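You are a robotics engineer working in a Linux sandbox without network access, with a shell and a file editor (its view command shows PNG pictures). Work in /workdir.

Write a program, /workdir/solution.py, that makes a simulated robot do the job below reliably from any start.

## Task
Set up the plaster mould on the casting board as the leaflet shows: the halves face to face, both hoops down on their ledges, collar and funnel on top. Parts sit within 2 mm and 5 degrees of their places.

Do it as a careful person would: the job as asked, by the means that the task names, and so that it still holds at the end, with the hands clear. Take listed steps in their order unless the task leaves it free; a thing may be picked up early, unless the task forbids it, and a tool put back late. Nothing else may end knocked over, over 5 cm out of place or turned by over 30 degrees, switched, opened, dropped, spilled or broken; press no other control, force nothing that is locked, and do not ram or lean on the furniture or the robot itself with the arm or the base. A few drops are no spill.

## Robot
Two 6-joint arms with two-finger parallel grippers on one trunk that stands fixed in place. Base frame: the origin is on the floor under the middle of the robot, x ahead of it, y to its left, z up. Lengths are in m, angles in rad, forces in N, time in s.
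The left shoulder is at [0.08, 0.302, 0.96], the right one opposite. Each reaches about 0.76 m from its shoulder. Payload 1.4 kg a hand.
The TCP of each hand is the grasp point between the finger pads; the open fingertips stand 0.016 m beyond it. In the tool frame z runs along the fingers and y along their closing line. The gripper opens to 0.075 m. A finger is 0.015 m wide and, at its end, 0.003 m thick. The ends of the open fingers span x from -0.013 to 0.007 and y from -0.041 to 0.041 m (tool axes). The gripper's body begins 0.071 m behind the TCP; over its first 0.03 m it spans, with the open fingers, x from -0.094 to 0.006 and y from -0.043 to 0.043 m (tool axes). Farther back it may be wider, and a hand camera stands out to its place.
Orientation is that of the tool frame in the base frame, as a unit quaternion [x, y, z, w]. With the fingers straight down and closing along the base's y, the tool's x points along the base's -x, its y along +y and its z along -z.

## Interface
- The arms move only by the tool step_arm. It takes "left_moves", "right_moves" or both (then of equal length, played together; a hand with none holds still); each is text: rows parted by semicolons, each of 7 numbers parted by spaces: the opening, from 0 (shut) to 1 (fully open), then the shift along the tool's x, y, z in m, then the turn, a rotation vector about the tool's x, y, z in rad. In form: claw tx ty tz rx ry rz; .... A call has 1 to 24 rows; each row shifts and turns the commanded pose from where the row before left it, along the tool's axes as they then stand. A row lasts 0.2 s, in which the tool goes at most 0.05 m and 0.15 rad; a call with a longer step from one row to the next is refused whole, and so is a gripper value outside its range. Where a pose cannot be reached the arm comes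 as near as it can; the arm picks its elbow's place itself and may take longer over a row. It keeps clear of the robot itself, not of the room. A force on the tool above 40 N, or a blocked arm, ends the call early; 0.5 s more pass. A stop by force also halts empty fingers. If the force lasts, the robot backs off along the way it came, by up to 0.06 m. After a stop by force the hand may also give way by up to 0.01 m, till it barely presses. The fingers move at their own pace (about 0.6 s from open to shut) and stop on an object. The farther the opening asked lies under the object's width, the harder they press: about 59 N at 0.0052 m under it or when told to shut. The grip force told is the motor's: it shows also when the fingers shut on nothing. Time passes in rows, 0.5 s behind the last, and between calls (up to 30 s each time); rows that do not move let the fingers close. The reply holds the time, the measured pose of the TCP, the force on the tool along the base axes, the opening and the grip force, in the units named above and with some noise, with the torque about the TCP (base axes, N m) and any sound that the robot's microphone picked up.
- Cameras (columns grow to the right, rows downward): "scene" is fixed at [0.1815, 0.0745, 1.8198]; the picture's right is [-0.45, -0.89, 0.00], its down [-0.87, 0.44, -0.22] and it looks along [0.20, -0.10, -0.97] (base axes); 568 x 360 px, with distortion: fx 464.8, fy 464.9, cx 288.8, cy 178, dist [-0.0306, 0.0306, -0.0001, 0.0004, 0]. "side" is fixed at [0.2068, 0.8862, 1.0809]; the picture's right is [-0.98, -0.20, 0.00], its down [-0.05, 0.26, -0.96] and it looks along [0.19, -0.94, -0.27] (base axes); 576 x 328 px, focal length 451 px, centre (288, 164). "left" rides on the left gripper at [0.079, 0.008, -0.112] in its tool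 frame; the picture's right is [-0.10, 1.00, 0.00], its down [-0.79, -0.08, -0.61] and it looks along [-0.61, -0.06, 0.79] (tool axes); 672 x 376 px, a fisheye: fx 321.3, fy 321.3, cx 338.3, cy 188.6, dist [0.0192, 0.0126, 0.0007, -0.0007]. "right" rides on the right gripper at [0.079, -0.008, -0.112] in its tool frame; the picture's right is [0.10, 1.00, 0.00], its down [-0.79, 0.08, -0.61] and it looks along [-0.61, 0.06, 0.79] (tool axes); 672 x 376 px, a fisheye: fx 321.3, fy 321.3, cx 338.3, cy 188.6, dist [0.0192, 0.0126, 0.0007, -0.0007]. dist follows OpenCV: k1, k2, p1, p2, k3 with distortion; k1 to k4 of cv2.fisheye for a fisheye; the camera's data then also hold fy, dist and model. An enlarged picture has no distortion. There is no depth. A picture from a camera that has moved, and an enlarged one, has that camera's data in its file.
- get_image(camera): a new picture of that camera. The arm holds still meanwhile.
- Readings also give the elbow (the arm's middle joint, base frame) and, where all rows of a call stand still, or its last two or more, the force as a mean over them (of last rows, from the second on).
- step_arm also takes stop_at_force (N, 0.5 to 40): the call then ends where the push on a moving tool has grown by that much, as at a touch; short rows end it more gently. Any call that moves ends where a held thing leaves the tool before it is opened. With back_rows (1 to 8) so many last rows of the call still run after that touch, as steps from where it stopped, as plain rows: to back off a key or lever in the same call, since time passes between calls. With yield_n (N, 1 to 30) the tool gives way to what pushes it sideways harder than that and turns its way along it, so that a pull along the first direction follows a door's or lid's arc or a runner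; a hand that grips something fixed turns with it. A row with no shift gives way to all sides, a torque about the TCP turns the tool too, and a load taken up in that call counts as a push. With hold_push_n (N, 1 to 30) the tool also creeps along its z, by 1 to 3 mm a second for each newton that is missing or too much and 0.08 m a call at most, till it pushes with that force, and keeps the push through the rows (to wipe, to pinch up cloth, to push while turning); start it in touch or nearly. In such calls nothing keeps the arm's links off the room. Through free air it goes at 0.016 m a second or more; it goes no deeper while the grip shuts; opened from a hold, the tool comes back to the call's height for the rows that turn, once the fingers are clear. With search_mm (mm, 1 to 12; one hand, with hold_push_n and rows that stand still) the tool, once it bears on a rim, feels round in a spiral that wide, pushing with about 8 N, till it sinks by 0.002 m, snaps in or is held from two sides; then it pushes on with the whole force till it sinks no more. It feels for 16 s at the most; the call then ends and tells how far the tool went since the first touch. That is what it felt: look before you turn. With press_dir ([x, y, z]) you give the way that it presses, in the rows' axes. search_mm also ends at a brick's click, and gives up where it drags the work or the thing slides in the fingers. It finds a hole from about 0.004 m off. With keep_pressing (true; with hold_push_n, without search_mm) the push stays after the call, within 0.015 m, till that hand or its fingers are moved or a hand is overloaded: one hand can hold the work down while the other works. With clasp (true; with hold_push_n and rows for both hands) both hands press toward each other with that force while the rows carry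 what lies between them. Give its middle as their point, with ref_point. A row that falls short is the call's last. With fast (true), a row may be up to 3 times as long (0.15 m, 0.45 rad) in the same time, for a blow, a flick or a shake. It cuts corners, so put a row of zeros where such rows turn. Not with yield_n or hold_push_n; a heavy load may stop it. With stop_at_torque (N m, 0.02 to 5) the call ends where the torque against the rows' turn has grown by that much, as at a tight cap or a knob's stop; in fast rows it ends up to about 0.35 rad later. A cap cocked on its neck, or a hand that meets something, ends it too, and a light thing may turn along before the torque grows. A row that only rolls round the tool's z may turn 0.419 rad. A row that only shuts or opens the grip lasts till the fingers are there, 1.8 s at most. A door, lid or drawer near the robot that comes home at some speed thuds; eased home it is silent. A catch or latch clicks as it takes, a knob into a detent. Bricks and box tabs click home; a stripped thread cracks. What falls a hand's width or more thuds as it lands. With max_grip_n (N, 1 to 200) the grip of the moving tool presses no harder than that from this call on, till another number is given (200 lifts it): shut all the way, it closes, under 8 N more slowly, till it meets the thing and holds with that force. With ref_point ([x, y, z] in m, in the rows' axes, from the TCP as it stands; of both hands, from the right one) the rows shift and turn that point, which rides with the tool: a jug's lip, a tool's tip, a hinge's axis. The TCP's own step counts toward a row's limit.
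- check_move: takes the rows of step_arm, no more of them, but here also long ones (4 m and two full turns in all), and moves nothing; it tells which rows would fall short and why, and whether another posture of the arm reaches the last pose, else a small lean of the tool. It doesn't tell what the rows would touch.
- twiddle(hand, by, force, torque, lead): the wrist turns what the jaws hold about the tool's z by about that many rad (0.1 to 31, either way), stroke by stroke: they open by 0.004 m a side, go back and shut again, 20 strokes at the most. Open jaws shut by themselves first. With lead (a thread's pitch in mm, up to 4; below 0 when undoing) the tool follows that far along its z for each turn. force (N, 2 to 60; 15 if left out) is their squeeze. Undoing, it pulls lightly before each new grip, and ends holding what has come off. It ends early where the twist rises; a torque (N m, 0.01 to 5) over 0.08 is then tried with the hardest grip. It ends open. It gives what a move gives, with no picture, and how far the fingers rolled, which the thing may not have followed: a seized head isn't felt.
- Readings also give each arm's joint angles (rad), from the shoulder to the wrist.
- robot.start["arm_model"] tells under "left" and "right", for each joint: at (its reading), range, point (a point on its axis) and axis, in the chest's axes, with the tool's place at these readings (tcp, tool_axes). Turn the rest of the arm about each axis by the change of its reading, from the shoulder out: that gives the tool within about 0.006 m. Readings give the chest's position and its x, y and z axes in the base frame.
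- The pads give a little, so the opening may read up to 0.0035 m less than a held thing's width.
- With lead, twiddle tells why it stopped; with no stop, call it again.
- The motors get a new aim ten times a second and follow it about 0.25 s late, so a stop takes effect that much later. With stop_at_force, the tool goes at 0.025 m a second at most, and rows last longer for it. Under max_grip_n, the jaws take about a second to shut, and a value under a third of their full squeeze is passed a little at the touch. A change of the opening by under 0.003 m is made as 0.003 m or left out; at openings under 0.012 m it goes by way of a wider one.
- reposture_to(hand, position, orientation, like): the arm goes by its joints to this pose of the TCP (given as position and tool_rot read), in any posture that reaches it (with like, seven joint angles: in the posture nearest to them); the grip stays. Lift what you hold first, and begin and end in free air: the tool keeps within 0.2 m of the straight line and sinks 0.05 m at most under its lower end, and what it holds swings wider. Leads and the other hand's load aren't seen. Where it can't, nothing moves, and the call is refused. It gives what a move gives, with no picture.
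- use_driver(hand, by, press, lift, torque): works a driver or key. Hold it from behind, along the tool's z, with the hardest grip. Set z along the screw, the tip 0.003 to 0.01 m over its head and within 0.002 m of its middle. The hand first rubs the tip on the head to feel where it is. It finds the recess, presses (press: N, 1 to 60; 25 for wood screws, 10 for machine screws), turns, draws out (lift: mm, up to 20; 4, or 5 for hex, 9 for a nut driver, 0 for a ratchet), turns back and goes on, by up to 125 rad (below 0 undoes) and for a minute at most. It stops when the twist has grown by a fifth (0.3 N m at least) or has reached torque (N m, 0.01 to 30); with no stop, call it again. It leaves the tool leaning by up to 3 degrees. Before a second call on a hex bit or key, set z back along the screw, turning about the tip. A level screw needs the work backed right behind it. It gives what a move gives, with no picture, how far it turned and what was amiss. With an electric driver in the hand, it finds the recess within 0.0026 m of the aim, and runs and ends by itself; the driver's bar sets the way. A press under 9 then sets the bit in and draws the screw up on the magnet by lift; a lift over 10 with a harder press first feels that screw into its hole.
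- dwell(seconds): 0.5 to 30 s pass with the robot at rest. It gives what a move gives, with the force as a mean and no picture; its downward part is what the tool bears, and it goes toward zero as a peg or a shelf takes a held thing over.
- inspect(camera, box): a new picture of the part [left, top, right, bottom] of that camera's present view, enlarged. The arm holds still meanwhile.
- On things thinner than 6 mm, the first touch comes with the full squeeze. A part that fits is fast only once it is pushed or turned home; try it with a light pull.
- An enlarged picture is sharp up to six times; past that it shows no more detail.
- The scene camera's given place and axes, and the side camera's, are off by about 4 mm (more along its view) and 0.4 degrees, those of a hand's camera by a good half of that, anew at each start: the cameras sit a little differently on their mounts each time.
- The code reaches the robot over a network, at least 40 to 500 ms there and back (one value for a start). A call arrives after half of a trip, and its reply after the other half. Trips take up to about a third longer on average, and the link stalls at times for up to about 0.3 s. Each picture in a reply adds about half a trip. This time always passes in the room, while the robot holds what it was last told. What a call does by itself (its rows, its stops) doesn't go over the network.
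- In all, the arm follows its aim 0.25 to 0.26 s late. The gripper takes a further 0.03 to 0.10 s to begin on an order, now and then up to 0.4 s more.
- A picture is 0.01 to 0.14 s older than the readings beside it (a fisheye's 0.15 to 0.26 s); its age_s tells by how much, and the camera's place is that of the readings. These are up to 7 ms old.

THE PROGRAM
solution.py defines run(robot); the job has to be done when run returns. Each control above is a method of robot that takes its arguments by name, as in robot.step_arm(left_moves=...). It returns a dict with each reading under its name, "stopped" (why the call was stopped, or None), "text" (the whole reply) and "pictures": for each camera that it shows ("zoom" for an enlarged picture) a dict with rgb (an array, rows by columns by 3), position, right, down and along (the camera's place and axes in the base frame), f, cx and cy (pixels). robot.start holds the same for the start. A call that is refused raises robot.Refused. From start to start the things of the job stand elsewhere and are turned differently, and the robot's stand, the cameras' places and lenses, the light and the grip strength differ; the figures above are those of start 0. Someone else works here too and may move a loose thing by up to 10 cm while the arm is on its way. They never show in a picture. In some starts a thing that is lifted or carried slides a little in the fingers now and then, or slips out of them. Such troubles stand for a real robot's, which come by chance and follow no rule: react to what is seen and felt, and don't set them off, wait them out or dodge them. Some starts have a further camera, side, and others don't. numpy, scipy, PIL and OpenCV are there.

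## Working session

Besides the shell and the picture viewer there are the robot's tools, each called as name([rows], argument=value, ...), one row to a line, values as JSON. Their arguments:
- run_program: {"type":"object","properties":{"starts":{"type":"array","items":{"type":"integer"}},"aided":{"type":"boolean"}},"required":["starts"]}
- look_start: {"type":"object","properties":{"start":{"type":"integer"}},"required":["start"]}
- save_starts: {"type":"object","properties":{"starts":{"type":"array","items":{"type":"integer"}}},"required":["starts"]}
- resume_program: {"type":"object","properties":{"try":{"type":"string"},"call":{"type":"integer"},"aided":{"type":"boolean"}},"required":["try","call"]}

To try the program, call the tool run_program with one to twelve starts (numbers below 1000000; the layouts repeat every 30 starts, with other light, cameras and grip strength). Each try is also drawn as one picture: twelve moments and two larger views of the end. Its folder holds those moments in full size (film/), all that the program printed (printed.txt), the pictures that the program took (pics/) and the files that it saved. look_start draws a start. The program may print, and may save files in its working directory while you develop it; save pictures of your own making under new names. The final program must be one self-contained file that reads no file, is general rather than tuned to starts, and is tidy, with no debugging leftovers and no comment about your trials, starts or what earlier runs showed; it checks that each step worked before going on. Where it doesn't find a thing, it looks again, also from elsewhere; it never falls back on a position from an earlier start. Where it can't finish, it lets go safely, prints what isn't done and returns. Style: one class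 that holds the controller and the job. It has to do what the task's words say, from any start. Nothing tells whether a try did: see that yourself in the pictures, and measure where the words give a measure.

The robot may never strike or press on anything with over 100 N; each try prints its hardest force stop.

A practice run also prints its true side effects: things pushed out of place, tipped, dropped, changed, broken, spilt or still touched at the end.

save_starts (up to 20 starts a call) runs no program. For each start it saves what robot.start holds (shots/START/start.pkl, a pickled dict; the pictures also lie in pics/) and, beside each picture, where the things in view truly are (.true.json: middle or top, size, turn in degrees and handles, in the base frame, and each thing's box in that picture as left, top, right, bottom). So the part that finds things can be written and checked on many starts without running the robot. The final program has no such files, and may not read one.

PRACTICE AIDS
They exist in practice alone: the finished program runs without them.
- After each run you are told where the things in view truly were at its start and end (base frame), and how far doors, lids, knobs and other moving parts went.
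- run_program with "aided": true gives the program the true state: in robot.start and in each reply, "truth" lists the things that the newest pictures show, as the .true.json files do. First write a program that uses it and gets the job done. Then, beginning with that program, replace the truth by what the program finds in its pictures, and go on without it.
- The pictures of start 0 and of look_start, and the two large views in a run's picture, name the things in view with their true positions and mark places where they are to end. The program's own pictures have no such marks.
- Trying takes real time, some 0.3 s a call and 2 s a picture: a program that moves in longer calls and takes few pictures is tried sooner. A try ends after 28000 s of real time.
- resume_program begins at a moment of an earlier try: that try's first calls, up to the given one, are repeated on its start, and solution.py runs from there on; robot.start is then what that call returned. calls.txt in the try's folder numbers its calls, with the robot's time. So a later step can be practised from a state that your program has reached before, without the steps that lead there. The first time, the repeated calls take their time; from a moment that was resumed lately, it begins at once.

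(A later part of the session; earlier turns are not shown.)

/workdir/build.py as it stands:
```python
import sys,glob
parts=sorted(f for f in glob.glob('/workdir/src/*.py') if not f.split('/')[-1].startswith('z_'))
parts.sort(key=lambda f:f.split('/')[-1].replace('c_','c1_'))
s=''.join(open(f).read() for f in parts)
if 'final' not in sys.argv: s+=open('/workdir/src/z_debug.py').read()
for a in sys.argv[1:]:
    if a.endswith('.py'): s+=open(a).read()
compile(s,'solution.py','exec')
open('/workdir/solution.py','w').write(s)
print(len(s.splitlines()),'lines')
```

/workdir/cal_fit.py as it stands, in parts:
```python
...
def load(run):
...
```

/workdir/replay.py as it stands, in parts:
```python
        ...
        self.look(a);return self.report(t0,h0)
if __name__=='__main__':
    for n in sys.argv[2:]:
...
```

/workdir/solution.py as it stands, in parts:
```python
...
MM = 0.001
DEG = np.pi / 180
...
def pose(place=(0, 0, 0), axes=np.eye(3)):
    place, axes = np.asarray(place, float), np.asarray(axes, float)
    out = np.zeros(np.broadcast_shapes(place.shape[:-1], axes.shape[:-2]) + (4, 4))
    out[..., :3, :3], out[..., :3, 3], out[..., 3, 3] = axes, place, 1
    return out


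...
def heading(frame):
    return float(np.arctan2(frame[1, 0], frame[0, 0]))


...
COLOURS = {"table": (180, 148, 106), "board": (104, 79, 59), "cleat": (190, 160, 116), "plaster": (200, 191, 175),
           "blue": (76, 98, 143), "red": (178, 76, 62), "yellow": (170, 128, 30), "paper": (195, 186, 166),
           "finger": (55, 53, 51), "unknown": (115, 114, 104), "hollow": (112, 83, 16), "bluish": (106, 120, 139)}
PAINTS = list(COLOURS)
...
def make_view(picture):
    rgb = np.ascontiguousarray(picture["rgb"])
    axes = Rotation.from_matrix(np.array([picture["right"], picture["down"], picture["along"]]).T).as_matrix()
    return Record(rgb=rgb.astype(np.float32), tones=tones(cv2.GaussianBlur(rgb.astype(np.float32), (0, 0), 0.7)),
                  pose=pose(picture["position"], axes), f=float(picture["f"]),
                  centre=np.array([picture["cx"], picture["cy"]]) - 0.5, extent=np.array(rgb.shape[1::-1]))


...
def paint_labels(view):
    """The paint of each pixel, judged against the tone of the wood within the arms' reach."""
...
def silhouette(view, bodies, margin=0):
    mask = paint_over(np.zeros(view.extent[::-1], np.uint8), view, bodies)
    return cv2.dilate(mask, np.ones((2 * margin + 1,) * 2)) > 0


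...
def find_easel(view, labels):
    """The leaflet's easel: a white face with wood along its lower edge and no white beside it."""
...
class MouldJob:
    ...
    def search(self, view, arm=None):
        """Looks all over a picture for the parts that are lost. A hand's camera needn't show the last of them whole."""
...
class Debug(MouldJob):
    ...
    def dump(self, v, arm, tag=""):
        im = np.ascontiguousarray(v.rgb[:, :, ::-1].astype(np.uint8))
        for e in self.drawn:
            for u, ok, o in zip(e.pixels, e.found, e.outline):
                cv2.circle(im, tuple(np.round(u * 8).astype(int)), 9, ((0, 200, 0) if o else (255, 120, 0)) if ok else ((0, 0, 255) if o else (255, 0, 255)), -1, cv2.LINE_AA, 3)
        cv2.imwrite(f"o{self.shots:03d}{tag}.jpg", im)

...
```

```bash
cd /workdir; ls runs/040_start128 runs/040_start128/pics | head -150 | tr '\n' ' '; echo; ls runs/040_start128/*.txt; sed -n 1,20p runs/040_start128/printed.txt | cut -c1-200; cat src/h_sight.py
```

```text
runs/040_start128: calls.txt film film.png lags.pkl log.txt o011.jpg o012.jpg o013.jpg o014.jpg o015.jpg o016.jpg o017.jpg o018.jpg o019.jpg o020.jpg o030.jpg o031.jpg o032.jpg o033.jpg o034.jpg o035.jpg o036.jpg o037.jpg o037i.jpg o047.jpg o048.jpg o049.jpg o050.jpg o051.jpg o052.jpg o053.jpg o054.jpg o055.jpg o056.jpg o056i.jpg pics printed.txt s011.pkz s012.pkz s013.pkz s014.pkz s015.pkz s016.pkz s017.pkz s018.pkz s019.pkz s020.pkz s030.pkz s031.pkz s032.pkz s033.pkz s034.pkz s035.pkz s036.pkz s037.pkz s047.pkz s048.pkz s049.pkz s050.pkz s051.pkz s052.pkz s053.pkz s054.pkz s055.pkz s056.pkz solution.py  runs/040_start128/pics: 000_left.json 000_left.png 000_right.json 000_right.png 000_scene.json 000_scene.png 000_side.json 000_side.png 004_zoom.json 004_zoom.png 005_zoom.json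 005_zoom.png 006_zoom.json 006_zoom.png 008_zoom.json 008_zoom.png 009_zoom.json 009_zoom.png 011_zoom.json 011_zoom.png 012_zoom.json 012_zoom.png 013_zoom.json 013_zoom.png 015_zoom.json 015_zoom.png 016_zoom.json 016_zoom.png 020_zoom.json 020_zoom.png 024_zoom.json 024_zoom.png 028_zoom.json 028_zoom.png 035_zoom.json 035_zoom.png 039_zoom.json 039_zoom.png 043_zoom.json 043_zoom.png 051_zoom.json 051_zoom.png 056_zoom.json 056_zoom.png 064_zoom.json 064_zoom.png 069_zoom.json 069_zoom.png 073_zoom.json 073_zoom.png 074_zoom.json 074_zoom.png 075_zoom.json 075_zoom.png 077_zoom.json 077_zoom.png 078_zoom.json 078_zoom.png 080_zoom.json 080_zoom.png 081_zoom.json 081_zoom.png 082_zoom.json 082_zoom.png 084_zoom.json 084_zoom.png 088_zoom.json 088_zoom.png 091_zoom.json 091_zoom.png 095_zoom.json 095_zoom.png 102_zoom.json 102_zoom.png 110_zoom.json 110_zoom.png 115_zoom.json 115_zoom.png 120_zoom.json 120_zoom.png 128_zoom.json 
runs/040_start128/calls.txt
runs/040_start128/log.txt
runs/040_start128/printed.txt
Trouble: no arm can bring the half to its seat.
Trouble: no arm can bring the half to its seat.
Trouble: no arm can bring the half to its seat.
Trouble: no arm can bring the half to its seat.
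Trouble: no arm can bring the half to its seat.
Trouble: no arm can bring the half to its seat.
Trouble: no arm can bring the half to its seat.
Trouble: no arm can bring the half to its seat.
Trouble: no arm can bring the half to its seat.
Trouble: no arm can bring the half to its seat.
Trouble: no arm can bring the half to its seat.
Trouble: no arm can bring the half to its seat.
Trouble: no arm can bring the half to its seat.
Trouble: no arm can bring the half to its seat.
Trouble: no arm can bring the half to its seat.
Trouble: no arm can bring the half to its seat.
Trouble: no arm can bring the half to its seat.
Trouble: no arm can bring the half to its seat.
Trouble: no arm can bring the half to its seat.
Trouble: no arm can bring the half to its seat.

    # ------------------------------------------------------------ the filter

    def put(self, thing, frame, spread):
        """Gives a part a pose and a fresh uncertainty, cut loose from the rest of the filter."""
        thing.pose = frame
        if thing.arm:
            thing.in_hand = inverse(self.tool(thing.arm)) @ frame
        self.covariance[thing.slot] = self.covariance[:, thing.slot] = 0
        self.covariance[thing.slot, thing.slot] = np.diag(spread ** 2)

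    def loosen(self, things, spread):
        """Allows for these parts having moved as one."""
        motion = np.zeros((len(self.covariance), 6))
        for thing in things:
            arm = thing.in_hand[:3, 3] - PAD_DEPTH * UP if thing.arm else thing.pose[:3, 3] - things[0].pose[:3, 3]
            motion[thing.slot] = lever(arm) * spread
        self.covariance += motion @ motion.T

    def absorb(self, result):
        gain = self.covariance @ result.rates.T
        step = gain @ result.pull
        self.covariance -= gain @ result.firmness @ gain.T
        self.covariance = (self.covariance + self.covariance.T) / 2
        for arm in self.arms:
            arm.model += step[arm.slot]
        for thing in self.things:
            if thing.arm:
                thing.in_hand = nudged(thing.in_hand, step[thing.slot])
                thing.pose = self.tool(thing.arm) @ thing.in_hand
            elif thing.pose is not None:
                thing.pose = nudged(thing.pose, step[thing.slot])

    def stack(self):
        return [self.board] + [thing for thing in self.things if thing.mounted]

    def lost(self):
        return [thing for thing in self.things if thing.pose is None and not thing.mounted and thing is not self.holder]

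    def lose(self, thing):
        """Gives up a part's pose; what is mounted on the board keeps its place on it."""
        for rider in self.stack()[1:] if thing is self.board and thing.pose is not None else []:
            rider.on_board, rider.pose = inverse(thing.pose) @ rider.pose, None
        thing.pose, thing.mounted, thing.placed = None, False, False

    # ------------------------------------------------------------ measuring with the hands' cameras

    def picture(self, camera, region):
        return make_view(self.robot.inspect(camera=camera, box=[int(edge) for edge in region])["pictures"]["zoom"])

    def eye(self, arm):
        return self.tool(arm) @ nudged(arm.mount, arm.model[MOUNT])

    def scenery(self):
        return [self.table] + [self.easel] * bool(self.easel)

    def match(self, view, arm, subjects):
        """Fits some parts, or else the fingers, in a hand camera's picture; the filter gives the prior."""
        tool, tool_rates = self.tool(arm), self.tool_rates(arm)
        view.pose = self.eye(arm)
        eye_rates = lever(view.pose[:3, 3] - tool[:3, 3]) @ tool_rates
        eye_rates[:, arm.slot][:, MOUNT] = in_parent(tool)
        bodies = [Record(shape=hand_shape(arm.width, not subjects), pose=tool)]
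        rates, free = [eye_rates, tool_rates], [0]
        for thing in subjects + [t for t in self.things if t.pose is not None and not among(t, subjects)]:
            traced = len(bodies) <= len(subjects)
            if traced or thing.arm is arm:
                free.append(len(bodies))
                rates.append(lever(thing.pose[:3, 3] - tool[:3, 3]) @ tool_rates * (thing.arm is arm))
                rates[-1][:, thing.slot] = in_parent(tool) if thing.arm is arm else np.eye(6)
            bodies.append(Record(shape=thing.shape if traced else untraced(thing.shape), pose=thing.pose))
        rates = np.concatenate(rates)
        prior = rates @ self.covariance @ rates.T + np.diag(np.r_[np.zeros(6), np.tile(PICTURE_NOISE, len(free))] ** 2)
        radius = min(3 * pixel_spread(view, bodies[:len(subjects) + 1], prior), 130)
        radii = (15, 9, 5, 3) if radius > 45 else (9, 5, 3)
        result = fit(view, bodies + self.scenery(), free, prior, radii, coarse=int(radius) * (radius > 9))
        result.rates = rates
        return result

    def measure(self, view, arm, subjects):
        """Feeds the filter with those of the parts that show where they should; notes on each how well it showed."""
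        while subjects:
            result = self.match(view, arm, subjects)
            for thing, count, support in zip(subjects, result.counts[1:], result.supports[1:]):
                thing.count, thing.support = count, support * (count >= 15)
            shown = [thing for thing in subjects if thing.count >= 15]
            if not shown:
                return
            worst = min(shown, key=lambda thing: thing.support)
            if worst.support >= SEEN:
                return self.absorb(result)
            subjects = [thing for thing in shown if thing is not worst]

    def likeliest(self, view, arm, thing, guesses, spread):
        """That guess at a part's pose which suits the picture best, and its merit."""
        before, covariance, merits = thing.pose, self.covariance.copy(), []
        for guess in guesses:
            self.put(thing, guess, spread)
            merits.append(self.match(view, arm, [thing]).merits[1])
        self.put(thing, before, spread)
        self.covariance = covariance
        return guesses[np.argmax(merits)], max(merits)

    def reconsider(self, view, arm, thing, guesses, spread):
        """Where a part shows poorly, takes a guess at its pose instead if that suits the picture clearly better."""
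        tracked = self.match(view, arm, [thing])
        if tracked.supports[1] >= 0.75:
            return False
        guess, merit = self.likeliest(view, arm, thing, guesses, spread)
        if merit <= max(tracked.merits[1], 10) + 8 + 0.15 * tracked.counts[1]:
            return False
        self.put(thing, guess, spread)
        return True

    def measure_load(self, view, arm):
        """Measures the held part, and seeks it more widely if it may have slid or, like the funnel, sit askew."""
        thing = arm.thing
        spread = in_pads(5 * MM, 4 * DEG) + in_air(0.7 * MM, DEG) + in_air(0.005, 0.25) * arm.grip.twist
        spread += in_air(2 * MM, 2.5 * DEG) * (thing.kind == "funnel")
        self.loosen([thing], in_pads(0.5 * MM, 0.4 * DEG) + in_air(0.002, 0.05) * arm.grip.twist)
        pads = self.tool(arm) @ pose(PAD_DEPTH * UP)
        guesses = pads @ pose(axes=turn(1, np.array([0, -10, 10, -20, 20]) * DEG)) @ inverse(pads) @ thing.pose
        self.reconsider(view, arm, thing, guesses, spread)
        self.measure(view, arm, [thing])

    def measure_standing(self, view, arm):
        """Measures what stands in view; where none of it shows as expected, the arm is doubted first."""
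        things = self.standing()
        for thing in things:
            self.loosen([thing], on_table(0.1 * MM, 0.08 * DEG))
        self.measure(view, arm, things)
        if sum(thing.count >= 30 for thing in things) > 1 and all(thing.support < SEEN for thing in things):
            passing = np.arange(arm.slot.start, arm.slot.stop)[PASSING]
            self.covariance[passing, passing] += (0.8 * DEG) ** 2
            self.measure(view, arm, things)

    def look(self, arm):
        """Takes a picture with a hand's camera and measures the hand, what it holds and what stands in view."""
        self.come_to_rest(arm)
        view = self.picture(arm.hand, HAND_VIEW)
        if arm.mount is None:
            arm.mount = inverse(forward(arm.hand, arm.read)) @ view.pose
        if arm.thing:
            self.measure_load(view, arm)
        elif self.covariance.diagonal()[arm.slot][MOUNT].max() > (0.5 * MM) ** 2:
            result = self.match(view, arm, [])
            if result.supports[0] > 0.55:
                self.absorb(result)
        self.measure_standing(view, arm)
        view.pose = self.eye(arm)
        return view

    def absent(self, subject):
        """A part that should have shown in the last look but didn't. The stack moves as a whole or loses its top."""
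        stack = self.stack()
        shows = any(thing.support >= SEEN for thing in stack)
        if not (shows if subject is self.board else subject.support >= SEEN):
            return subject
        firm = [thing for thing in stack if thing.kind != stack[-1].kind] if shows else stack[1:]
        suspects = (thing for thing in self.standing() if thing.count >= 60 and thing.support < 0.25)
        return next((thing for thing in suspects if thing.alarms < 2 and not among(thing, firm)), None)

    def sight(self, arm, subject):
        """Looks, and makes sure that a part, and whatever else is in view, is where it is thought to be."""
        view = self.look(arm)
        if arm.thing and arm.thing.support < SEEN and arm.thing.count >= 15:
            arm.thing.relayed = True
            raise RuntimeError(f"the {arm.thing.kind} doesn't show in the fingers as it should")
        if subject.kind == "half" and subject.support < 0.75 and not subject.mounted and tilt(subject.pose) < 10 * DEG:
            turned = subject.pose @ pose(axes=turn(2, np.array([90, 180, 270]) * DEG))
            if self.reconsider(view, arm, subject, turned, on_table(3 * MM, 4 * DEG)):
                self.measure(view, arm, [subject])
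                raise RuntimeError("the half faces another way than it seemed")
        if gone := self.absent(subject):
            gone.alarms += 1
            self.lose(gone)
            self.search(view, arm)
            raise RuntimeError(f"the {gone.kind} isn't where it was")

    # ------------------------------------------------------------ finding things

    def located(self):
        return [thing for thing in self.things if thing.pose is not None and thing is not self.holder]

    def groups_of(self, thing):
        """For each way in which a lost part may rest, the bodies that go with it, in its frame on the table."""
        riders = [Record(shape=rider.shape, pose=rider.on_board, thing=rider)
                  for rider in self.stack()[1:] if thing is self.board]
        rests = KIT[thing.kind].rests[:None if thing.kind in self.fallen else 1]
        return [[Record(shape=thing.shape, pose=rest, thing=thing)] + riders for rest in rests]

    def leeway(self, thing):
        """How far off the level a part may lie: one that has fallen may have landed partly on something else."""
        return np.array([0, 0, 3 * MM, 4 * DEG, 4 * DEG, 0]) * (thing.kind in self.fallen)

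    def fit_group(self, view, group, frame, others):
        """Fits bodies that keep their places within one frame, which lies roughly as given on the table."""
        bodies = [Record(shape=body.shape, pose=frame @ body.pose) for body in group]
        spread = on_table(6 * MM, 8 * DEG) + self.leeway(group[0].thing)
        motion = np.concatenate([np.zeros((6, 6))] + [lever(b.pose[:3, 3] - frame[:3, 3]) * spread for b in bodies])
        noise = np.r_[0, 0, 0.006 * (view.pose[2, 3] - TABLE), np.zeros(3), np.tile(PICTURE_NOISE, len(group))]
        free, prior = list(range(len(bodies))), motion @ motion.T + np.diag(noise ** 2)
        results = [fit(view, bodies + others, free, prior, (12, 7, 4, 3), coarse) for coarse in (0, 28)]
        result = max(results, key=lambda r: r.supports[0])
        fitted = Record(**{**vars(view), "pose": result.eye})
        middle = carry(result.poses[0], group[0].shape.middle[None])[0]
        seen_at = on_level(view, [project(fitted, middle)[0]], middle[2])[0]
        found = shifted(result.poses[0], seen_at - middle) @ inverse(group[0].pose)
        return Record(frame=found if tilt(found) > 5 * DEG else levelled(found, TABLE), group=group,
                      count=result.counts[0], support=result.supports[0],
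                      quality=result.supports[0] + 0.4 * result.creases[0],
                      whole=within(view, project(fitted, carry(result.poses[0], group[0].shape.corners))[0]).all())

    def adopt(self, group, frame, doubt):
        for body in group:
            self.put(body.thing, frame @ body.pose, on_table(0.4 * MM, 0.3 * DEG))
        thing = group[0].thing
        thing.rest = group[0].pose
        self.loosen([body.thing for body in group], on_table(doubt, 1.5 * DEG) + self.leeway(thing))
        self.note_holder(thing)

    def note_holder(self, thing):
        """The holder looks like the table; it shows where it is by the funnel that stands in it."""
        if thing.kind == "funnel" and not thing.mounted and tilt(thing.pose) < 20 * DEG:
            self.holder.pose = levelled(thing.pose, TABLE)

    def search(self, view, arm=None):
        """Looks all over a picture for the parts that are lost. A hand's camera needn't show the last of them whole."""
        labels, doubt = paint_labels(view), 3 * MM + (self.doubt(arm) if arm else 0)
        in_the_way = [Record(shape=hand_shape(arm.width, False), pose=self.tool(arm))] if arm else []
        for paints, needed in SEARCH_ORDER:
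            while sought := {thing.kind: thing for thing in self.lost() if KIT[thing.kind].paint == paints[0]}:
                known = self.scenery()[1:] + self.located() + in_the_way
                hidden = silhouette(view, known, 2) | ~silhouette(view, [self.table])
                mask = np.isin(labels, [PAINTS.index(paint) for paint in paints]) & ~hidden
                evidence, guesses = np.where(hidden, 0.4, mask).astype(np.float32), []
                groups = [group for thing in sought.values() for group in self.groups_of(thing)]
                for patch in blobs(cv2.morphologyEx(mask.astype(np.uint8), cv2.MORPH_CLOSE, np.ones((5, 5))), 400)[:3]:
                    for group in groups:
                        yaws = yaws_of(group[0].thing.kind, group[0].pose, 7.5 * DEG)
                        found = likely_poses(view, evidence, patch, group, group[0].shape.solids[0].paint, yaws)
                        guesses += [(score, frame, group) for score, frame in peaks(found)]
                guesses.sort(key=lambda guess: -guess[0])
                fits = [self.fit_group(view, group, frame, known + [self.table])
                        for score, frame, group in guesses[:max(10, 3 * len(groups))] if score > 0.4]
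                good = [found for found in fits if found.support > needed and found.count > 30]
                best = max(good, key=lambda found: found.quality, default=None)
                if not best or len(in_the_way) > 6:
                    break
                if best.whole or arm and len(self.lost()) == 1:
                    self.adopt(best.group, best.frame, doubt)
                else:
                    in_the_way += [Record(shape=body.shape, pose=best.frame @ body.pose) for body in best.group]

    def search_scene(self):
        """Finds everything anew through the scene camera: an overview, then close-ups."""
        whole = self.robot.start["pictures"]["scene"]
        extent = np.array(whole["rgb"].shape[1::-1])
        overview = self.picture("scene", [0, 0, *extent])
        labels = paint_labels(overview)
        self.table, self.easel = find_table(overview, labels), find_easel(overview, labels)
        if self.table is None:
            raise RuntimeError("the table isn't in view")

        def patches(known, margin):
            found = strange_patches(overview, labels, self.table, self.scenery()[1:] + known, margin)
            found = [(np.linalg.norm(on_level(overview, p)[:, :2] - WORK_MIDDLE, axis=1).min(), p) for p in found]
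            return [patch for distance, patch in sorted(found, key=lambda pair: pair[0]) if distance < 0.55]

        for thing in self.located():
            if not thing.arm and not thing.mounted:
                self.lose(thing)
        for patch in patches([], 4):
            if self.lost() and (~silhouette(overview, self.located(), 4)[patch[:, 1], patch[:, 0]]).sum() >= 45:
                corners = (np.array([patch.min(0), patch.max(0)]) - overview.centre) * whole["f"] / overview.f
                middle = corners.mean(0) + [whole["cx"], whole["cy"]]
                half = np.maximum(np.ptp(corners, axis=0) / 2 + 14, 31)
                self.search(self.picture("scene", np.clip([middle - half, middle + half], 0, extent).ravel()))
        self.clutter = [slab("unknown", on_level(overview, patch), 0, CLUTTER_HEIGHT)
                        for patch in patches(self.standing(), 10)]

    def survey(self):
        """Finds the parts with the arms out of the way; what the scene camera misses, the hands' cameras seek."""
        for arm in self.arms:
            self.park(arm)
        self.search_scene()
        self.surveys += 1
        for arm in self.arms:
            for lookout in LOOKOUTS[(self.surveys - 1) % len(LOOKOUTS)]:
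                if self.lost() and not arm.thing:
                    self.travel(arm, lookout)
                    self.search(self.look(arm), arm)
            self.park(arm)
        self.fallen |= {thing.kind for thing in self.lost() if thing is not self.board}

    def look_round(self, place):
        """Takes each free hand in turn, the nearer first, to where its camera has a place in full view."""
        lean, yaw = np.mgrid[0:41:10, 0:360:20].reshape(2, -1) * DEG
        axes = turn(2, yaw) @ turn(1, -lean) @ DOWNWARD
        tools = pose(place - VIEWING * axes[:, :, 2], axes)
        bodies = self.surroundings() + [TRUNK, TABLE_LEVEL]
        room = clearance(carry(tools, hand_points(FULL_OPENING)), HAND.radii, bodies)
        for arm in sorted(self.arms, key=lambda arm: size(self.tool(arm)[:3, 3] - place)):
            costs = np.where(room > 20 * MM + 2 * self.doubt(arm), self.reach_costs(arm, tools, 0 * UP), np.inf)
            if not arm.thing and np.isfinite(costs.min()):
                self.park(self.other(arm))
                self.travel(arm, self.joints_for(arm, tools[costs.argmin()]))
                yield arm

    def shows_on_mould(self, arm, thing, seat, released):
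        """Seeks a part at its seat or where it was let go, then caught askew above its seat."""
        self.put(thing, seat, in_air(MM, DEG))
        view = self.look(arm)
        caught = np.concatenate([shifted(seat, share * KIT[thing.kind].entry * UP) @ ASKEW for share in (0.5, 1.2)])
        for guesses, spread, needed in (([seat, released], in_air(1.2 * MM, 1.2 * DEG), SEEN),
                                        (caught, in_air(4 * MM, 5 * DEG), 0.7)):
            self.put(thing, self.likeliest(view, arm, thing, guesses, spread)[0], spread)
            self.measure(view, arm, [thing])
            if thing.count < 40 or thing.support >= needed and thing.pose[2, 3] > seat[2, 3] - 4 * MM:
                return thing.count >= 40
        return False
```

```bash
cd /workdir; cat src/c2_search.py src/a_base.py src/b_paints.py
```

```text
# ---------------------------------------------------------------- searching a picture

def on_level(view, pixels, height=TABLE):
    rays, eye = rays_through(view, np.asarray(pixels, float)), view.pose[:3, 3]
    return eye + rays * ((height - eye[2]) / np.minimum(rays[:, 2], -1e-3))[:, None]


def paint_labels(view):
    """The paint of each pixel, judged against the tone of the wood within the arms' reach."""
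    pixels = np.mgrid[:view.extent[0]:4, :view.extent[1]:4].reshape(2, -1).T
    near = (np.abs(on_level(view, pixels)[:, :2] - [0.45, 0.1]) < [0.25, 0.45]).all(1)
    seen, wood = view.tones[pixels[near, 1], pixels[near, 0]], PAINT_TONES[0]
    for spread in ((0.7, 0.22, 0.08), (0.4, 0.12, 0.05)):
        alike = (np.abs(seen - wood) < spread).all(1)
        wood = np.median(seen[alike], axis=0) if alike.any() else wood
    names = ("table", "board", "plaster", "unknown", "bluish", "blue", "red", "yellow")
    paints = np.array([PAINTS.index(name) for name in names])
    steps = (view.tones - wood + PAINT_TONES[0])[..., None, :] - PAINT_TONES[paints]
    return paints[((steps / LABEL_SPREAD) ** 2).sum(-1).argmin(-1)]


def paint_over(canvas, view, bodies, paint=None, corner=(0, 0)):
    """Draws the bodies' silhouettes: 1 where the paint shows (or anything, if none is named), 2 for other paints."""
    hulls = [(carry(body.pose, part.corners), part.paint) for body in bodies for part in body.shape.solids]
    for corners, own in sorted(hulls, key=lambda hull: hull[0][:, 2].max()):
        pixels = np.clip(project(view, corners)[0] - corner, -2e4, 2e4)
        outline = cv2.convexHull(np.round(pixels * 8).astype(np.int32))
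        cv2.fillConvexPoly(canvas, outline, 1 if paint in (None, own) else 2, shift=3)
    return canvas


def silhouette(view, bodies, margin=0):
    mask = paint_over(np.zeros(view.extent[::-1], np.uint8), view, bodies)
    return cv2.dilate(mask, np.ones((2 * margin + 1,) * 2)) > 0


def blobs(mask, least):
    """The pixels (column, row) of each patch of a mask that has at least so many, largest first."""
    count, labels, stats, _ = cv2.connectedComponentsWithStats(mask.astype(np.uint8))
    order = sorted(range(1, count), key=lambda i: -stats[i, cv2.CC_STAT_AREA])
    return [np.argwhere(labels == i)[:, ::-1] for i in order if stats[i, cv2.CC_STAT_AREA] >= least]


def slab(paint, points, bottom, top):
    """A body over the convex hull of points on the table; heights in mm above the table."""
    outline = cv2.approxPolyDP(cv2.convexHull((points[:, :2] / MM).astype(np.float32)), 1.5, True)[:, 0]
    outline = cv2.convexHull(outline)[:, 0].astype(float)
    rings = [np.c_[outline, np.full(len(outline), z)] for z in (bottom, top)]
    return Record(shape=shape([solid(paint, *rings, edged=False)]), pose=pose(TABLE * UP))


def find_table(view, labels):
    wood = cv2.morphologyEx((labels == PAINTS.index("table")).astype(np.uint8), cv2.MORPH_OPEN, np.ones((7, 7)))
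    patches = blobs(wood, 200)
    if not patches:
        return None
    return slab("table", on_level(view, np.concatenate([p for p in patches if len(p) > len(patches[0]) / 6])), -20, 0)


def find_easel(view, labels):
    """The leaflet's easel: a white face with wood along its lower edge and no white beside it."""
    def face(across, up):
        return np.array([(x, v * EASEL_DEPTH, max(v, 0) * EASEL_HEIGHT) for x in across for v in up]) * MM
    edge, white = EASEL_WIDTH / 2, labels == PAINTS.index("plaster")
    along, inner, outer = np.linspace(6 - edge, edge - 6, 11), (6 - edge, edge - 6), (-8 - edge, edge + 8)
    tests = ((face(along, (0.02,)), white), (face(along, (-0.05,)), labels == PAINTS.index("table")),
             (np.r_[face(inner, (0.1, 0.3, 0.5, 0.7)), face(along[::2], (0.45, 0.97))], white),
             (face(outer, (0.02, 0.15, 0.3, 0.5)), ~white))
    best, score = np.array([0.65, 0.05, -np.pi / 2]), 0
    for steps, counts, blur in (((0.012, 0.03, 0.06), (22, 15, 17), 3), ((0.003, 0.004, 0.012), (8, 9, 8), 1)):
        grid = best + np.mgrid[tuple(slice(-n, n + 1) for n in counts)].reshape(3, -1).T * steps
        frames = pose(np.c_[grid[:, :2], np.full(len(grid), TABLE)], turn(2, grid[:, 2]))
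        scores = 0
        for points, mask in tests:
            share = cv2.GaussianBlur(mask.astype(np.float32), (0, 0), blur)
            pixels = project(view, carry(frames, points))[0]
            columns, rows = np.moveaxis(np.clip(np.round(pixels).astype(int), 0, view.extent - 1), -1, 0)
            scores = scores + np.where(within(view, pixels), share[rows, columns], 0.55).mean(1) / len(tests)
        best, score = grid[scores.argmax()], scores.max()
    return Record(shape=SHAPES["easel"], pose=pose([*best[:2], TABLE], turn(2, best[2]))) if score > 0.65 else None


def strange_patches(view, labels, table, known, margin):
    """The patches on the table that are neither wood nor within a margin of a known body."""
    strange = (labels != PAINTS.index("table")) & ~silhouette(view, known, margin)
    strange &= cv2.erode(silhouette(view, [table]).astype(np.uint8), np.ones((9, 9))) > 0
    return blobs(strange, 45)


def likely_poses(view, evidence, patch, group, paint, yaws):
    """Slides the silhouette of a group of bodies over a patch of the evidence; gives a score and a pose a yaw."""
    height, centre = TABLE + carry(group[0].pose, group[0].shape.middle[None])[0, 2], patch.mean(0)
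    spot = on_level(view, [centre], height)[0]
    frames = pose([*spot[:2], TABLE], turn(2, yaws))
    pixels = project(view, carry(frames, np.concatenate([carry(b.pose, b.shape.corners) for b in group])))[0]
    low, high = np.floor(pixels.min((0, 1))).astype(int) - 5, np.ceil(pixels.max((0, 1))).astype(int) + 5
    if (high - low).max() > 1.2 * view.extent.max():
        return []
    slide = np.ceil(np.ptp(patch, axis=0) / 2).astype(int) + 6
    extent = tuple(int(n) for n in high - low + 2 * slide)
    window = cv2.warpAffine(evidence, np.c_[np.eye(2), slide - low], extent, borderValue=0.5)
    found = []
    for frame in frames:
        bodies = [Record(shape=b.shape, pose=frame @ b.pose) for b in group]
        stamp = paint_over(np.zeros((high - low)[::-1], np.uint8), view, bodies, paint, low)
        rim = (cv2.dilate(stamp, np.ones((7, 7))) > 0) & (stamp == 0)
        weights = (stamp == 1) / max((stamp == 1).sum(), 1) - 0.8 * rim / max(rim.sum(), 1)
        _, score, _, at = cv2.minMaxLoc(cv2.matchTemplate(window, weights.astype(np.float32), cv2.TM_CCORR))
        found.append((score, shifted(frame, on_level(view, [centre + at - slide], height)[0] - spot)))
    return found


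def peaks(found):
    """Those of a round of scored yaws that beat their neighbours."""
    scores = np.array([score for score, _ in found])
    return [found[i] for i in range(len(found)) if scores[i] >= np.take(scores, range(i - 3, i + 4), mode="wrap").max()]
"""Sets up the plaster mould on its casting board: foot, both halves, blue hoop, red hoop, collar, funnel."""
from copy import copy
from itertools import chain, product
from types import SimpleNamespace as Record

import cv2
import numpy as np
from scipy.linalg import block_diag
from scipy.spatial.transform import Rotation

MM = 0.001
DEG = np.pi / 180
TABLE = 0.75
UP = np.array([0.0, 0.0, 1.0])
DOWNWARD = np.diag([-1.0, 1, -1])


# ---------------------------------------------------------------- poses

def turn(axis, angle):
    """Rotation matrices about a coordinate axis (0, 1 or 2), for one angle or an array of them."""
    angle = np.asarray(angle, float)
    i, j = (axis + 1) % 3, (axis + 2) % 3
    out = np.zeros(angle.shape + (3, 3))
    out[..., axis, axis] = 1
    out[..., i, i] = out[..., j, j] = np.cos(angle)
    out[..., j, i] = np.sin(angle)
    out[..., i, j] = -np.sin(angle)
    return out


def pose(place=(0, 0, 0), axes=np.eye(3)):
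    place, axes = np.asarray(place, float), np.asarray(axes, float)
    out = np.zeros(np.broadcast_shapes(place.shape[:-1], axes.shape[:-2]) + (4, 4))
    out[..., :3, :3], out[..., :3, 3], out[..., 3, 3] = axes, place, 1
    return out


def inverse(frame):
    return np.linalg.inv(frame)


def carry(frame, points):
    """Points given in a frame, expressed in that frame's parent."""
    return points @ np.swapaxes(frame[..., :3, :3], -1, -2) + frame[..., None, :3, 3]


def shifted(frame, by):
    out = frame.copy()
    out[..., :3, 3] += by
    return out


def nudged(frame, step):
    """A frame shifted by step[:3] and turned about its own origin by step[3:], both along the parent's axes."""
    return pose(frame[:3, 3] + step[:3], Rotation.from_rotvec(step[3:]).as_matrix() @ frame[:3, :3])


def gap(start, end):
    """The step that nudges one frame onto another."""
    return np.r_[end[:3, 3] - start[:3, 3], Rotation.from_matrix(end[:3, :3] @ start[:3, :3].T).as_rotvec()]


def size(vector):
    return float(np.linalg.norm(vector))


def heading(frame):
    return float(np.arctan2(frame[1, 0], frame[0, 0]))


def tilt(frame):
    return float(np.arccos(np.clip(frame[2, 2], -1, 1)))


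def levelled(frame, height):
    return pose([*frame[:2, 3], height], turn(2, heading(frame)))


# ---------------------------------------------------------------- how things look

COLOURS = {"table": (180, 148, 106), "board": (104, 79, 59), "cleat": (190, 160, 116), "plaster": (200, 191, 175),
           "blue": (76, 98, 143), "red": (178, 76, 62), "yellow": (170, 128, 30), "paper": (195, 186, 166),
           "finger": (55, 53, 51), "unknown": (115, 114, 104), "hollow": (112, 83, 16), "bluish": (106, 120, 139)}
PAINTS = list(COLOURS)
CREASED = [PAINTS.index(name) for name in ("plaster", "blue", "red")]
CREASE_STEP, RIM_STEP = 0.2, 0.35
TONE_SPREAD = np.array([0.3, 0.12, 0.07])
LABEL_SPREAD = np.array([0.25, 0.09, 0.06])
EDGE_SPACING = 1.5 * MM
EASEL_WIDTH, EASEL_DEPTH, EASEL_HEIGHT, CLUTTER_HEIGHT = 422, 145, 265, 100
```

View /workdir/runs/040_start128/film.png

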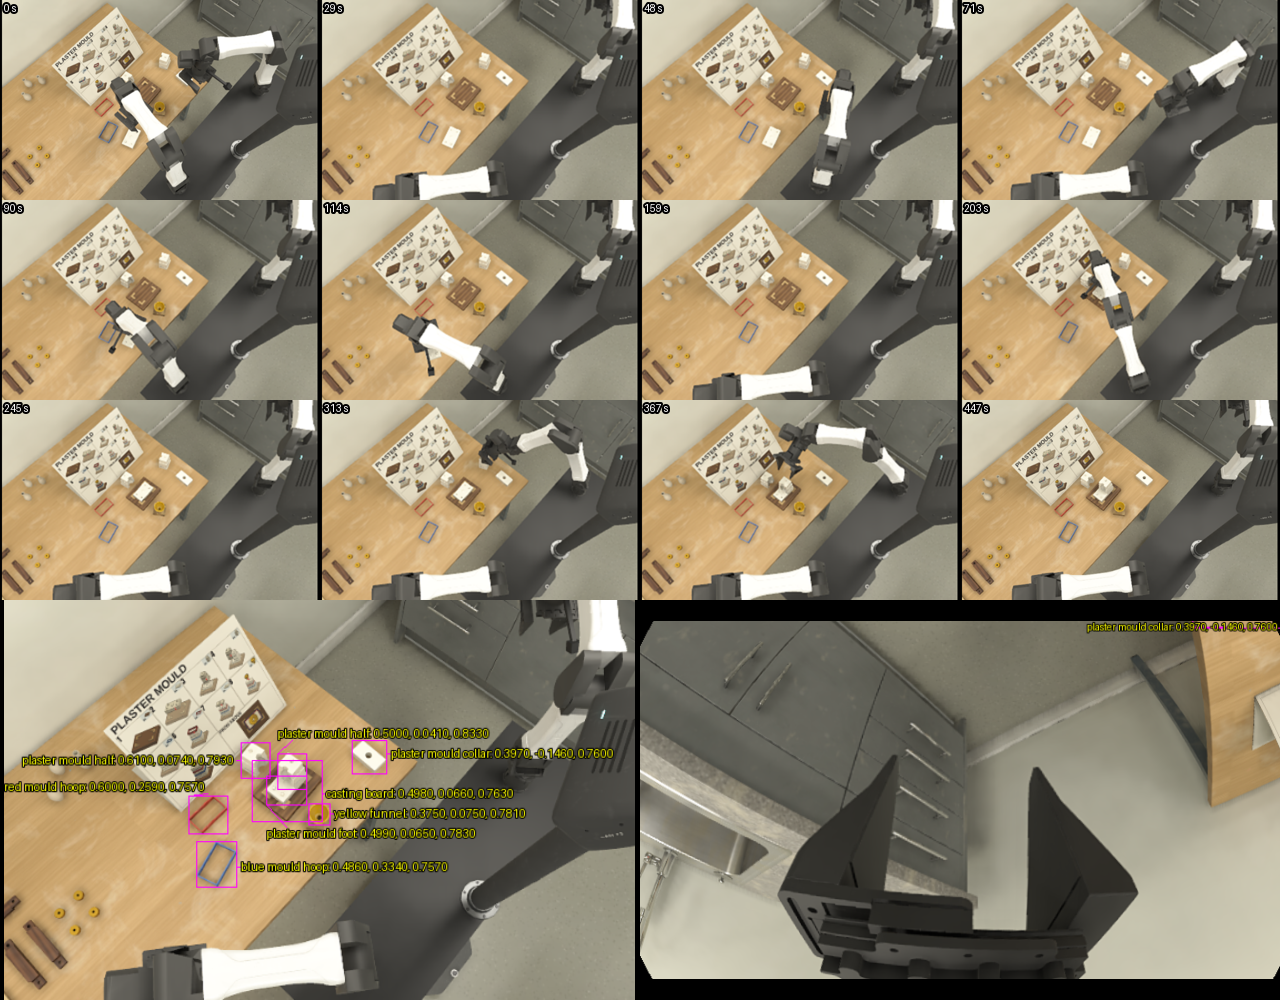

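```bash
cd /workdir; python3 - <<'E'
import cv2
a=cv2.imread('runs/040_start128/pics/000_scene.png'); b=cv2.imread('runs/040_start128/pics/004_zoom.png'); print(a.shape,b.shape)
cv2.imwrite('tmp.png',b)
E
cat t_survey.py; cat t_sv.py; ls runs/040_start128/pics | wc -l; grep -n inspect runs/040_start128/calls.txt | cut -c1-140 | head -60
```

```text
(360, 568, 3) (357, 568, 3)
import sys,pickle,json,glob,time,re
from solution import *
from t_plan import L,KIND
def pic(f):
    j=json.load(open(f));j['rgb']=cv2.imread(f[:-4]+'png')[:,:,::-1];return j
class Replay(MouldJob):
    def __init__(self,d):
        st=dict(pickle.load(open('shots/0/start.pkl','rb')));st['pictures']={'scene':pic(d+'/pics/000_scene.json')}
        super().__init__(Record(start=st))
        self.saved=[pic(f) for f in sorted(glob.glob(d+'/pics/*_zoom.json'),key=lambda f:int(f.split('/')[-1].split('_')[0]))];self.n=0;self.log=[]
    def park(self,arm): pass
    def picture(self,camera,region):
        w=self.robot.start['pictures']['scene'];self.n+=1
        if region[2]-region[0]>500: return make_view(self.saved[0])
        c=(np.array(region).reshape(2,2).mean(0)-[w['cx'],w['cy']])/w['f']
        ray=np.array(w['along'])+c[0]*np.array(w['right'])+c[1]*np.array(w['down']);ray/=size(ray)
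        vs=[make_view(p) for p in self.saved[1:]]
        return max(vs,key=lambda v:rays_through(v,np.array([v.extent/2]))[0]@ray)
    def fit_group(self,view,group,frame,others):
        f=super().fit_group(view,group,frame,others);self.log.append((self.n,group[0].thing.kind,f));return f
for d in sys.argv[1:]:
    if d=='-v': continue
    s=int(re.search(r'start(\d+)',d)[1]);job=Replay(d);t=time.time();job.search_scene();out=[];E=[]
    for th in job.things[:1]+job.things[2:]:
        if th.pose is None: out.append(th.kind+' LOST');continue
        tr=min((x for x in L[s%30] if KIND.get(x['name'])==th.kind),key=lambda x:size(th.pose[:2,3]-x['centre'][:2]))
        p=KIT[th.kind].period/DEG;dy=(heading(th.pose)/DEG-tr['yaw']+p/2)%p-p/2
        E.append((th.kind,(th.pose[:2,3]-tr['centre'][:2])/MM,dy*(th.kind!='funnel')))
    m=np.median([e[1] for e in E],0)
    out+=[f'{k} {(e-m).round(1)} {dy:.0f}' for k,e,dy in E if size(e-m)>3.5 or abs(dy)>3]
    sup={}
    for n,k,f in job.log: sup[k]=max(sup.get(k,0),f.support)
    print(s,f'{time.time()-t:.1f}s pics {job.n} shift',m.round(0),'clutter',[c.shape.middle[:2].round(2).tolist() for c in job.clutter if size(c.shape.middle[:2]-WORK_MIDDLE)<.45],out,{k:round(float(v),2) for k,v in sup.items() if v<.85},flush=True)
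    if '-v' in sys.argv:
        for n,k,f in job.log: print('    ',n,k,f.frame[:2,3].round(3),round(heading(f.frame)/DEG),round(f.support,2),f.count,round(f.quality,2))
import sys,pickle,json,glob,re
from solution import *
from replay import pic,START
run,first=sys.argv[1],int(sys.argv[2])
d='runs/'+run
Z=sorted(glob.glob(d+'/pics/*_zoom.json'),key=lambda f:int(f.split('/')[-1].split('_')[0]))
ims=[]
PAL=np.array([COLOURS[p] for p in PAINTS],np.uint8);PAL[PAINTS.index('blue')]=(0,0,255);PAL[PAINTS.index('red')]=(255,0,0)
for n in map(int,sys.argv[2:]):
    v=make_view(pic(Z[n-1]));lab=paint_labels(v)
    h=336;w=int(v.extent[0]*h/v.extent[1])
    ims.append(np.r_[cv2.resize(v.rgb.astype(np.uint8),(w,h),interpolation=cv2.INTER_AREA),cv2.resize(PAL[lab],(w,h),interpolation=cv2.INTER_NEAREST)])
cv2.imwrite('tmp.png',np.concatenate(ims,1)[:,:,::-1])
120
3:3 10.1 s inspect
4:4 10.9 s inspect
5:5 15.2 s inspect
6:6 18.7 s inspect
7:7 22.2 s inspect
8:8 25.4 s inspect
9:9 26.4 s inspect
10:10 29.2 s inspect
11:11 30.9 s inspect
12:12 31.8 s inspect
15:15 38.5 s inspect
18:18 44.2 s inspect
21:21 49.2 s inspect
26:26 62.4 s inspect
29:29 67.5 s inspect
32:32 72.6 s inspect
38:38 90.2 s inspect
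42:42 95.2 s inspect
48:48 102.7 s inspect
52:52 109.4 s inspect
55:55 117.8 s inspect
56:56 118.8 s inspect
57:57 124.8 s inspect
58:58 130.6 s inspect
59:59 142.3 s inspect
60:60 143.2 s inspect
61:61 148.4 s inspect
62:62 158.9 s inspect
63:63 161.8 s inspect
66:66 170.8 s inspect
69:69 177.3 s inspect
72:72 182.9 s inspect
78:78 201.6 s inspect
85:85 210.2 s inspect
89:89 214.5 s inspect
94:94 219.8 s inspect
101:101 228.5 s inspect
104:104 237.7 s inspect
105:105 238.6 s inspect
106:106 244.7 s inspect
107:107 250.5 s inspect
108:108 262.2 s inspect
109:109 263.1 s inspect
110:110 269.3 s inspect
111:111 279.2 s inspect
112:112 282.4 s inspect
115:115 290.3 s inspect
120:120 307.4 s inspect
123:123 311.2 s inspect
129:129 318.7 s inspect
133:133 325.5 s inspect
136:136 332.2 s inspect
146:146 344.6 s inspect
150:150 348.9 s inspect
155:155 354.2 s inspect
159:159 360.0 s inspect
```

View /workdir/tmp.png

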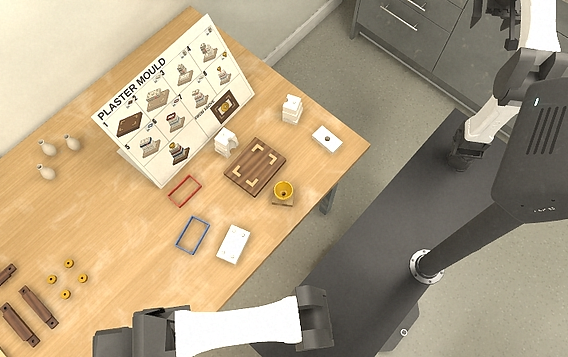

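```bash
cd /workdir; python3 build.py final >/dev/null; cat > t_easel.py <<'E'
import sys,glob,re,json
from solution import *
def pic(f):
    j=json.load(open(f));j['rgb']=cv2.imread(f[:-4]+'png')[:,:,::-1];return j
def overview(d):
    f=sorted(glob.glob(d+'/pics/*_zoom.json'),key=lambda f:int(f.split('/')[-1].split('_')[0]))
    return make_view(pic(f[0])) if f else None
if __name__=='__main__':
    ims=[]
    for d in sys.argv[1:]:
        v=overview(d);lab=paint_labels(v);e=find_easel(v,lab)
        PAL=np.array([COLOURS[p] for p in PAINTS],np.uint8);PAL[PAINTS.index('plaster')]=255
        im=np.ascontiguousarray(v.rgb.astype(np.uint8));l=np.ascontiguousarray(PAL[lab])
        if e:
            print(d,e.pose[:2,3].round(3),round(heading(e.pose)/DEG))
            c,_=cv2.findContours(silhouette(v,[e]).astype(np.uint8),cv2.RETR_LIST,cv2.CHAIN_APPROX_NONE)
            for x in (im,l): cv2.drawContours(x,c,-1,(255,0,255),1)
        ims.append(cv2.resize(np.concatenate([im[:260,30:400],l[:260,30:400]],1),None,fx=1.7,fy=1.7))
    cv2.imwrite('tmp.png',np.concatenate(ims)[:,:,::-1])
E
ls -d runs/*start98 runs/*start68 runs/*start38; python3 t_easel.py runs/040_start128 $(ls -d runs/*start98 | tail -1)
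```

```text
runs/014_start38
runs/026_start68
runs/035_start98
runs/040_start128 [0.635 0.016] -65
runs/035_start98 [0.671 0.094] -87
```

View /workdir/tmp.png

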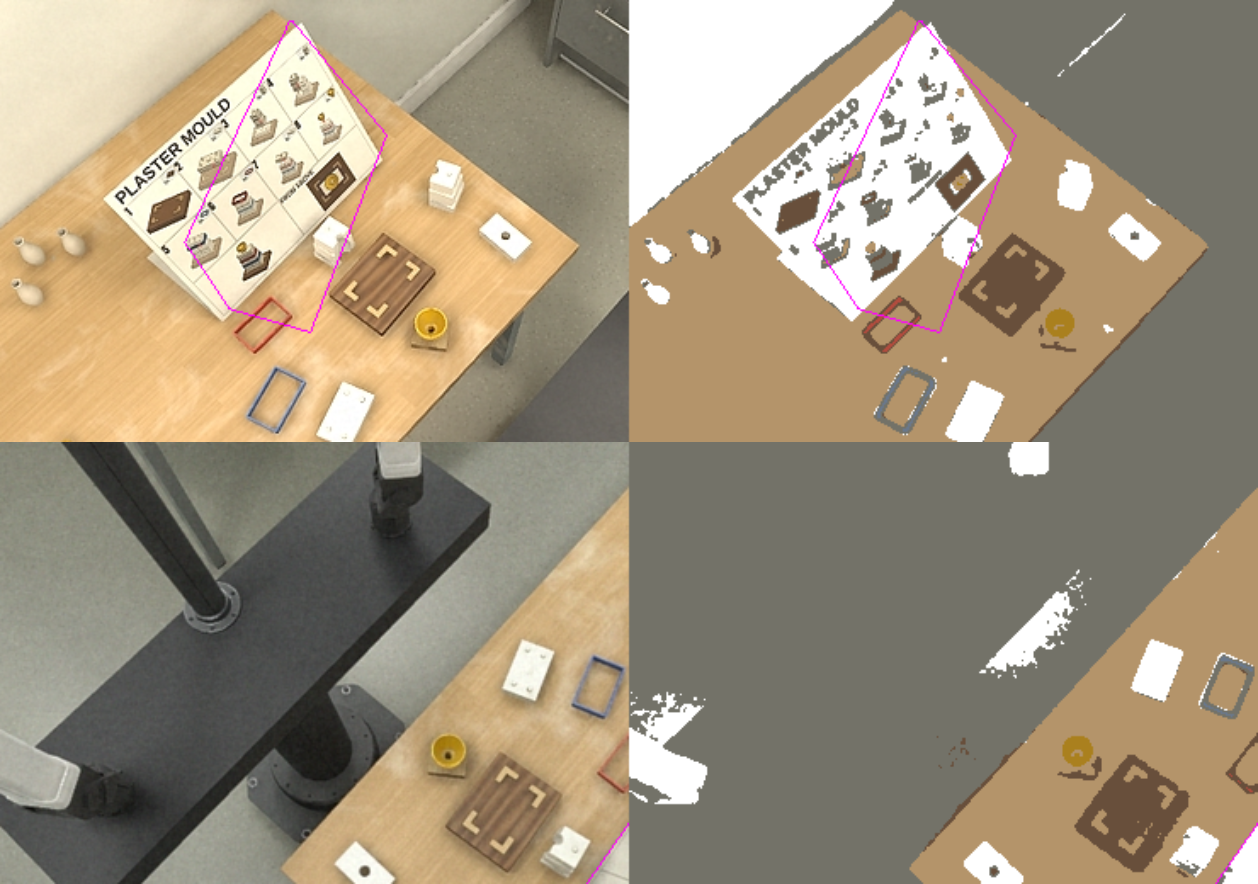

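```bash
cd /workdir; grep -n -i -B1 -A4 easel src/d_shapes.py src/g_motion.py | cut -c1-170; cat > t_easel2.py <<'E'
import sys,glob,re,pickle,os,time
from solution import *
from t_easel import overview
if not os.path.exists('/tmp/overviews.pkl'):
    O={}
    for d in sorted(glob.glob('runs/*_start*')):
        s=int(re.search(r'start(\d+)',d)[1])
        if int(d[5:8])<10 or s in O: continue
        try: v=overview(d)
        except Exception as e: print(d,e);continue
        if v is not None and v.pose[2,3]>1.4 and v.f<700: O[s]=d
    pickle.dump(O,open('/tmp/overviews.pkl','wb'))
O=pickle.load(open('/tmp/overviews.pkl','rb'))
R={}
t=time.time()
for s,d in sorted(O.items(),key=lambda x:(x[0]%30,x[0])):
    v=overview(d);e=find_easel(v,paint_labels(v))
    R.setdefault(s%30,[]).append(f"{s}:"+(f"{e.pose[0,3]/MM:.0f},{e.pose[1,3]/MM:.0f},{heading(e.pose)/DEG:.0f}" if e else 'None'))
for l,r in R.items(): print(l,'  '.join(r))
print(len(O),(time.time()-t)/len(O))
E
OMP_NUM_THREADS=1 python3 t_easel2.py
```

```text
src/d_shapes.py-48-
src/d_shapes.py:49:def easel_shape():
src/d_shapes.py:50:    x, y = EASEL_WIDTH / 2, EASEL_DEPTH
src/d_shapes.py:51:    return shape([solid("paper", ring(-x, x, 0, y + 5, 0), ring(-x, x, y, y + 5, EASEL_HEIGHT), edged=False)])
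src/d_shapes.py-52-
src/d_shapes.py-53-
src/d_shapes.py-54-def trunk_shape():
src/d_shapes.py-55-    shoulders = [solid("unknown", circle(60, y, 55, 860), circle(60, y, 55, 1020), edged=False) for y in (-300, 300)]
--
src/d_shapes.py-67-    "holder": shape([solid("table", circle(0, 0, 42, 0), circle(0, 0, 42, 21), edged=False)]),
src/d_shapes.py:68:    "easel": easel_shape(),
src/d_shapes.py-69-    "trunk": trunk_shape(),
src/d_shapes.py-70-    "hand": shape([box("unknown", -140, 115, -85, 85, -290, 20, edged=False)])}
--
src/g_motion.py-14-        self.board, self.holder = self.things[:2]
src/g_motion.py:15:        self.table, self.easel, self.clutter, self.surveys, self.fallen = None, None, [], 0, set()
src/g_motion.py-16-        self.arms = []
src/g_motion.py-17-        for i, hand in enumerate(SIDES):
src/g_motion.py-18-            first, read = 6 * len(self.things) + len(ARM_MEAN) * i, self.reading(hand)
src/g_motion.py-19-            self.arms.append(Record(hand=hand, slot=slice(first, first + len(ARM_MEAN)), model=ARM_MEAN.copy(),
0 30:665,114,-101  60:662,118,-100  90:662,114,-102  120:656,118,-101
1 31:602,212,-43  61:602,208,-43  91:602,216,-42  121:611,226,-43
2 32:680,126,-89  62:689,126,-89  92:695,132,-89  122:695,114,-89
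3 33:689,-40,-91  63:692,-40,-91  93:692,-44,-91  123:695,-40,-91
4 34:683,28,-93  64:677,28,-93  94:683,28,-93  124:680,24,-93
5 35:737,102,-98  65:734,106,-98  95:743,114,-98  125:731,106,-98
6 36:704,46,-93  66:710,46,-93  96:719,50,-92  126:716,50,-92
7 37:731,122,-85  67:731,130,-88  97:728,118,-87  127:725,118,-87
8 38:668,94,-88  68:668,80,-88  98:671,94,-87  128:635,16,-65
9 39:701,-6,-82  69:704,-6,-82  99:707,-14,-82  129:707,-6,-82
10 40:632,-32,-89  70:629,-26,-90  100:635,-14,-91  130:629,-18,-91
11 41:599,-92,-89  71:599,-96,-89  101:593,-92,-88  131:599,-96,-88
12 42:656,136,-85  72:656,122,-86  102:653,126,-85  132:647,128,-86
13 43:761,72,-89  73:758,68,-89  103:761,80,-88  133:761,72,-89
14 14:659,-18,-85  44:665,-22,-85  74:653,-14,-85  104:662,-6,-85
15 45:608,42,-90  75:611,46,-89  105:611,42,-89
16 46:680,-18,-91  76:689,-18,-91  106:680,-14,-91
17 47:614,50,-75  77:602,24,-74  107:611,46,-75
18 48:710,196,-89  78:707,200,-88  108:719,196,-89
19 49:647,46,-88  79:674,38,-88  109:656,36,-88
20 50:647,84,-87  80:638,84,-87  110:644,84,-87
21 51:668,200,-101  81:671,200,-101  111:668,204,-102
22 52:794,98,-87  82:803,88,-87  112:785,84,-87
23 53:602,-56,-93  83:605,-48,-92  113:602,-58,-92
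24 54:638,16,-87  84:626,12,-87  114:626,8,-88
25 55:650,-14,-97  85:647,-22,-98  115:650,-14,-98
26 56:695,50,-92  86:695,50,-91  116:698,42,-91
27 57:605,20,-83  87:599,8,-82  117:593,20,-82
28 58:728,-74,-86  88:725,-62,-85  118:740,-74,-86
29 59:671,-18,-76  89:680,-24,-76  119:665,-14,-76
105 0.48929746037437805
```

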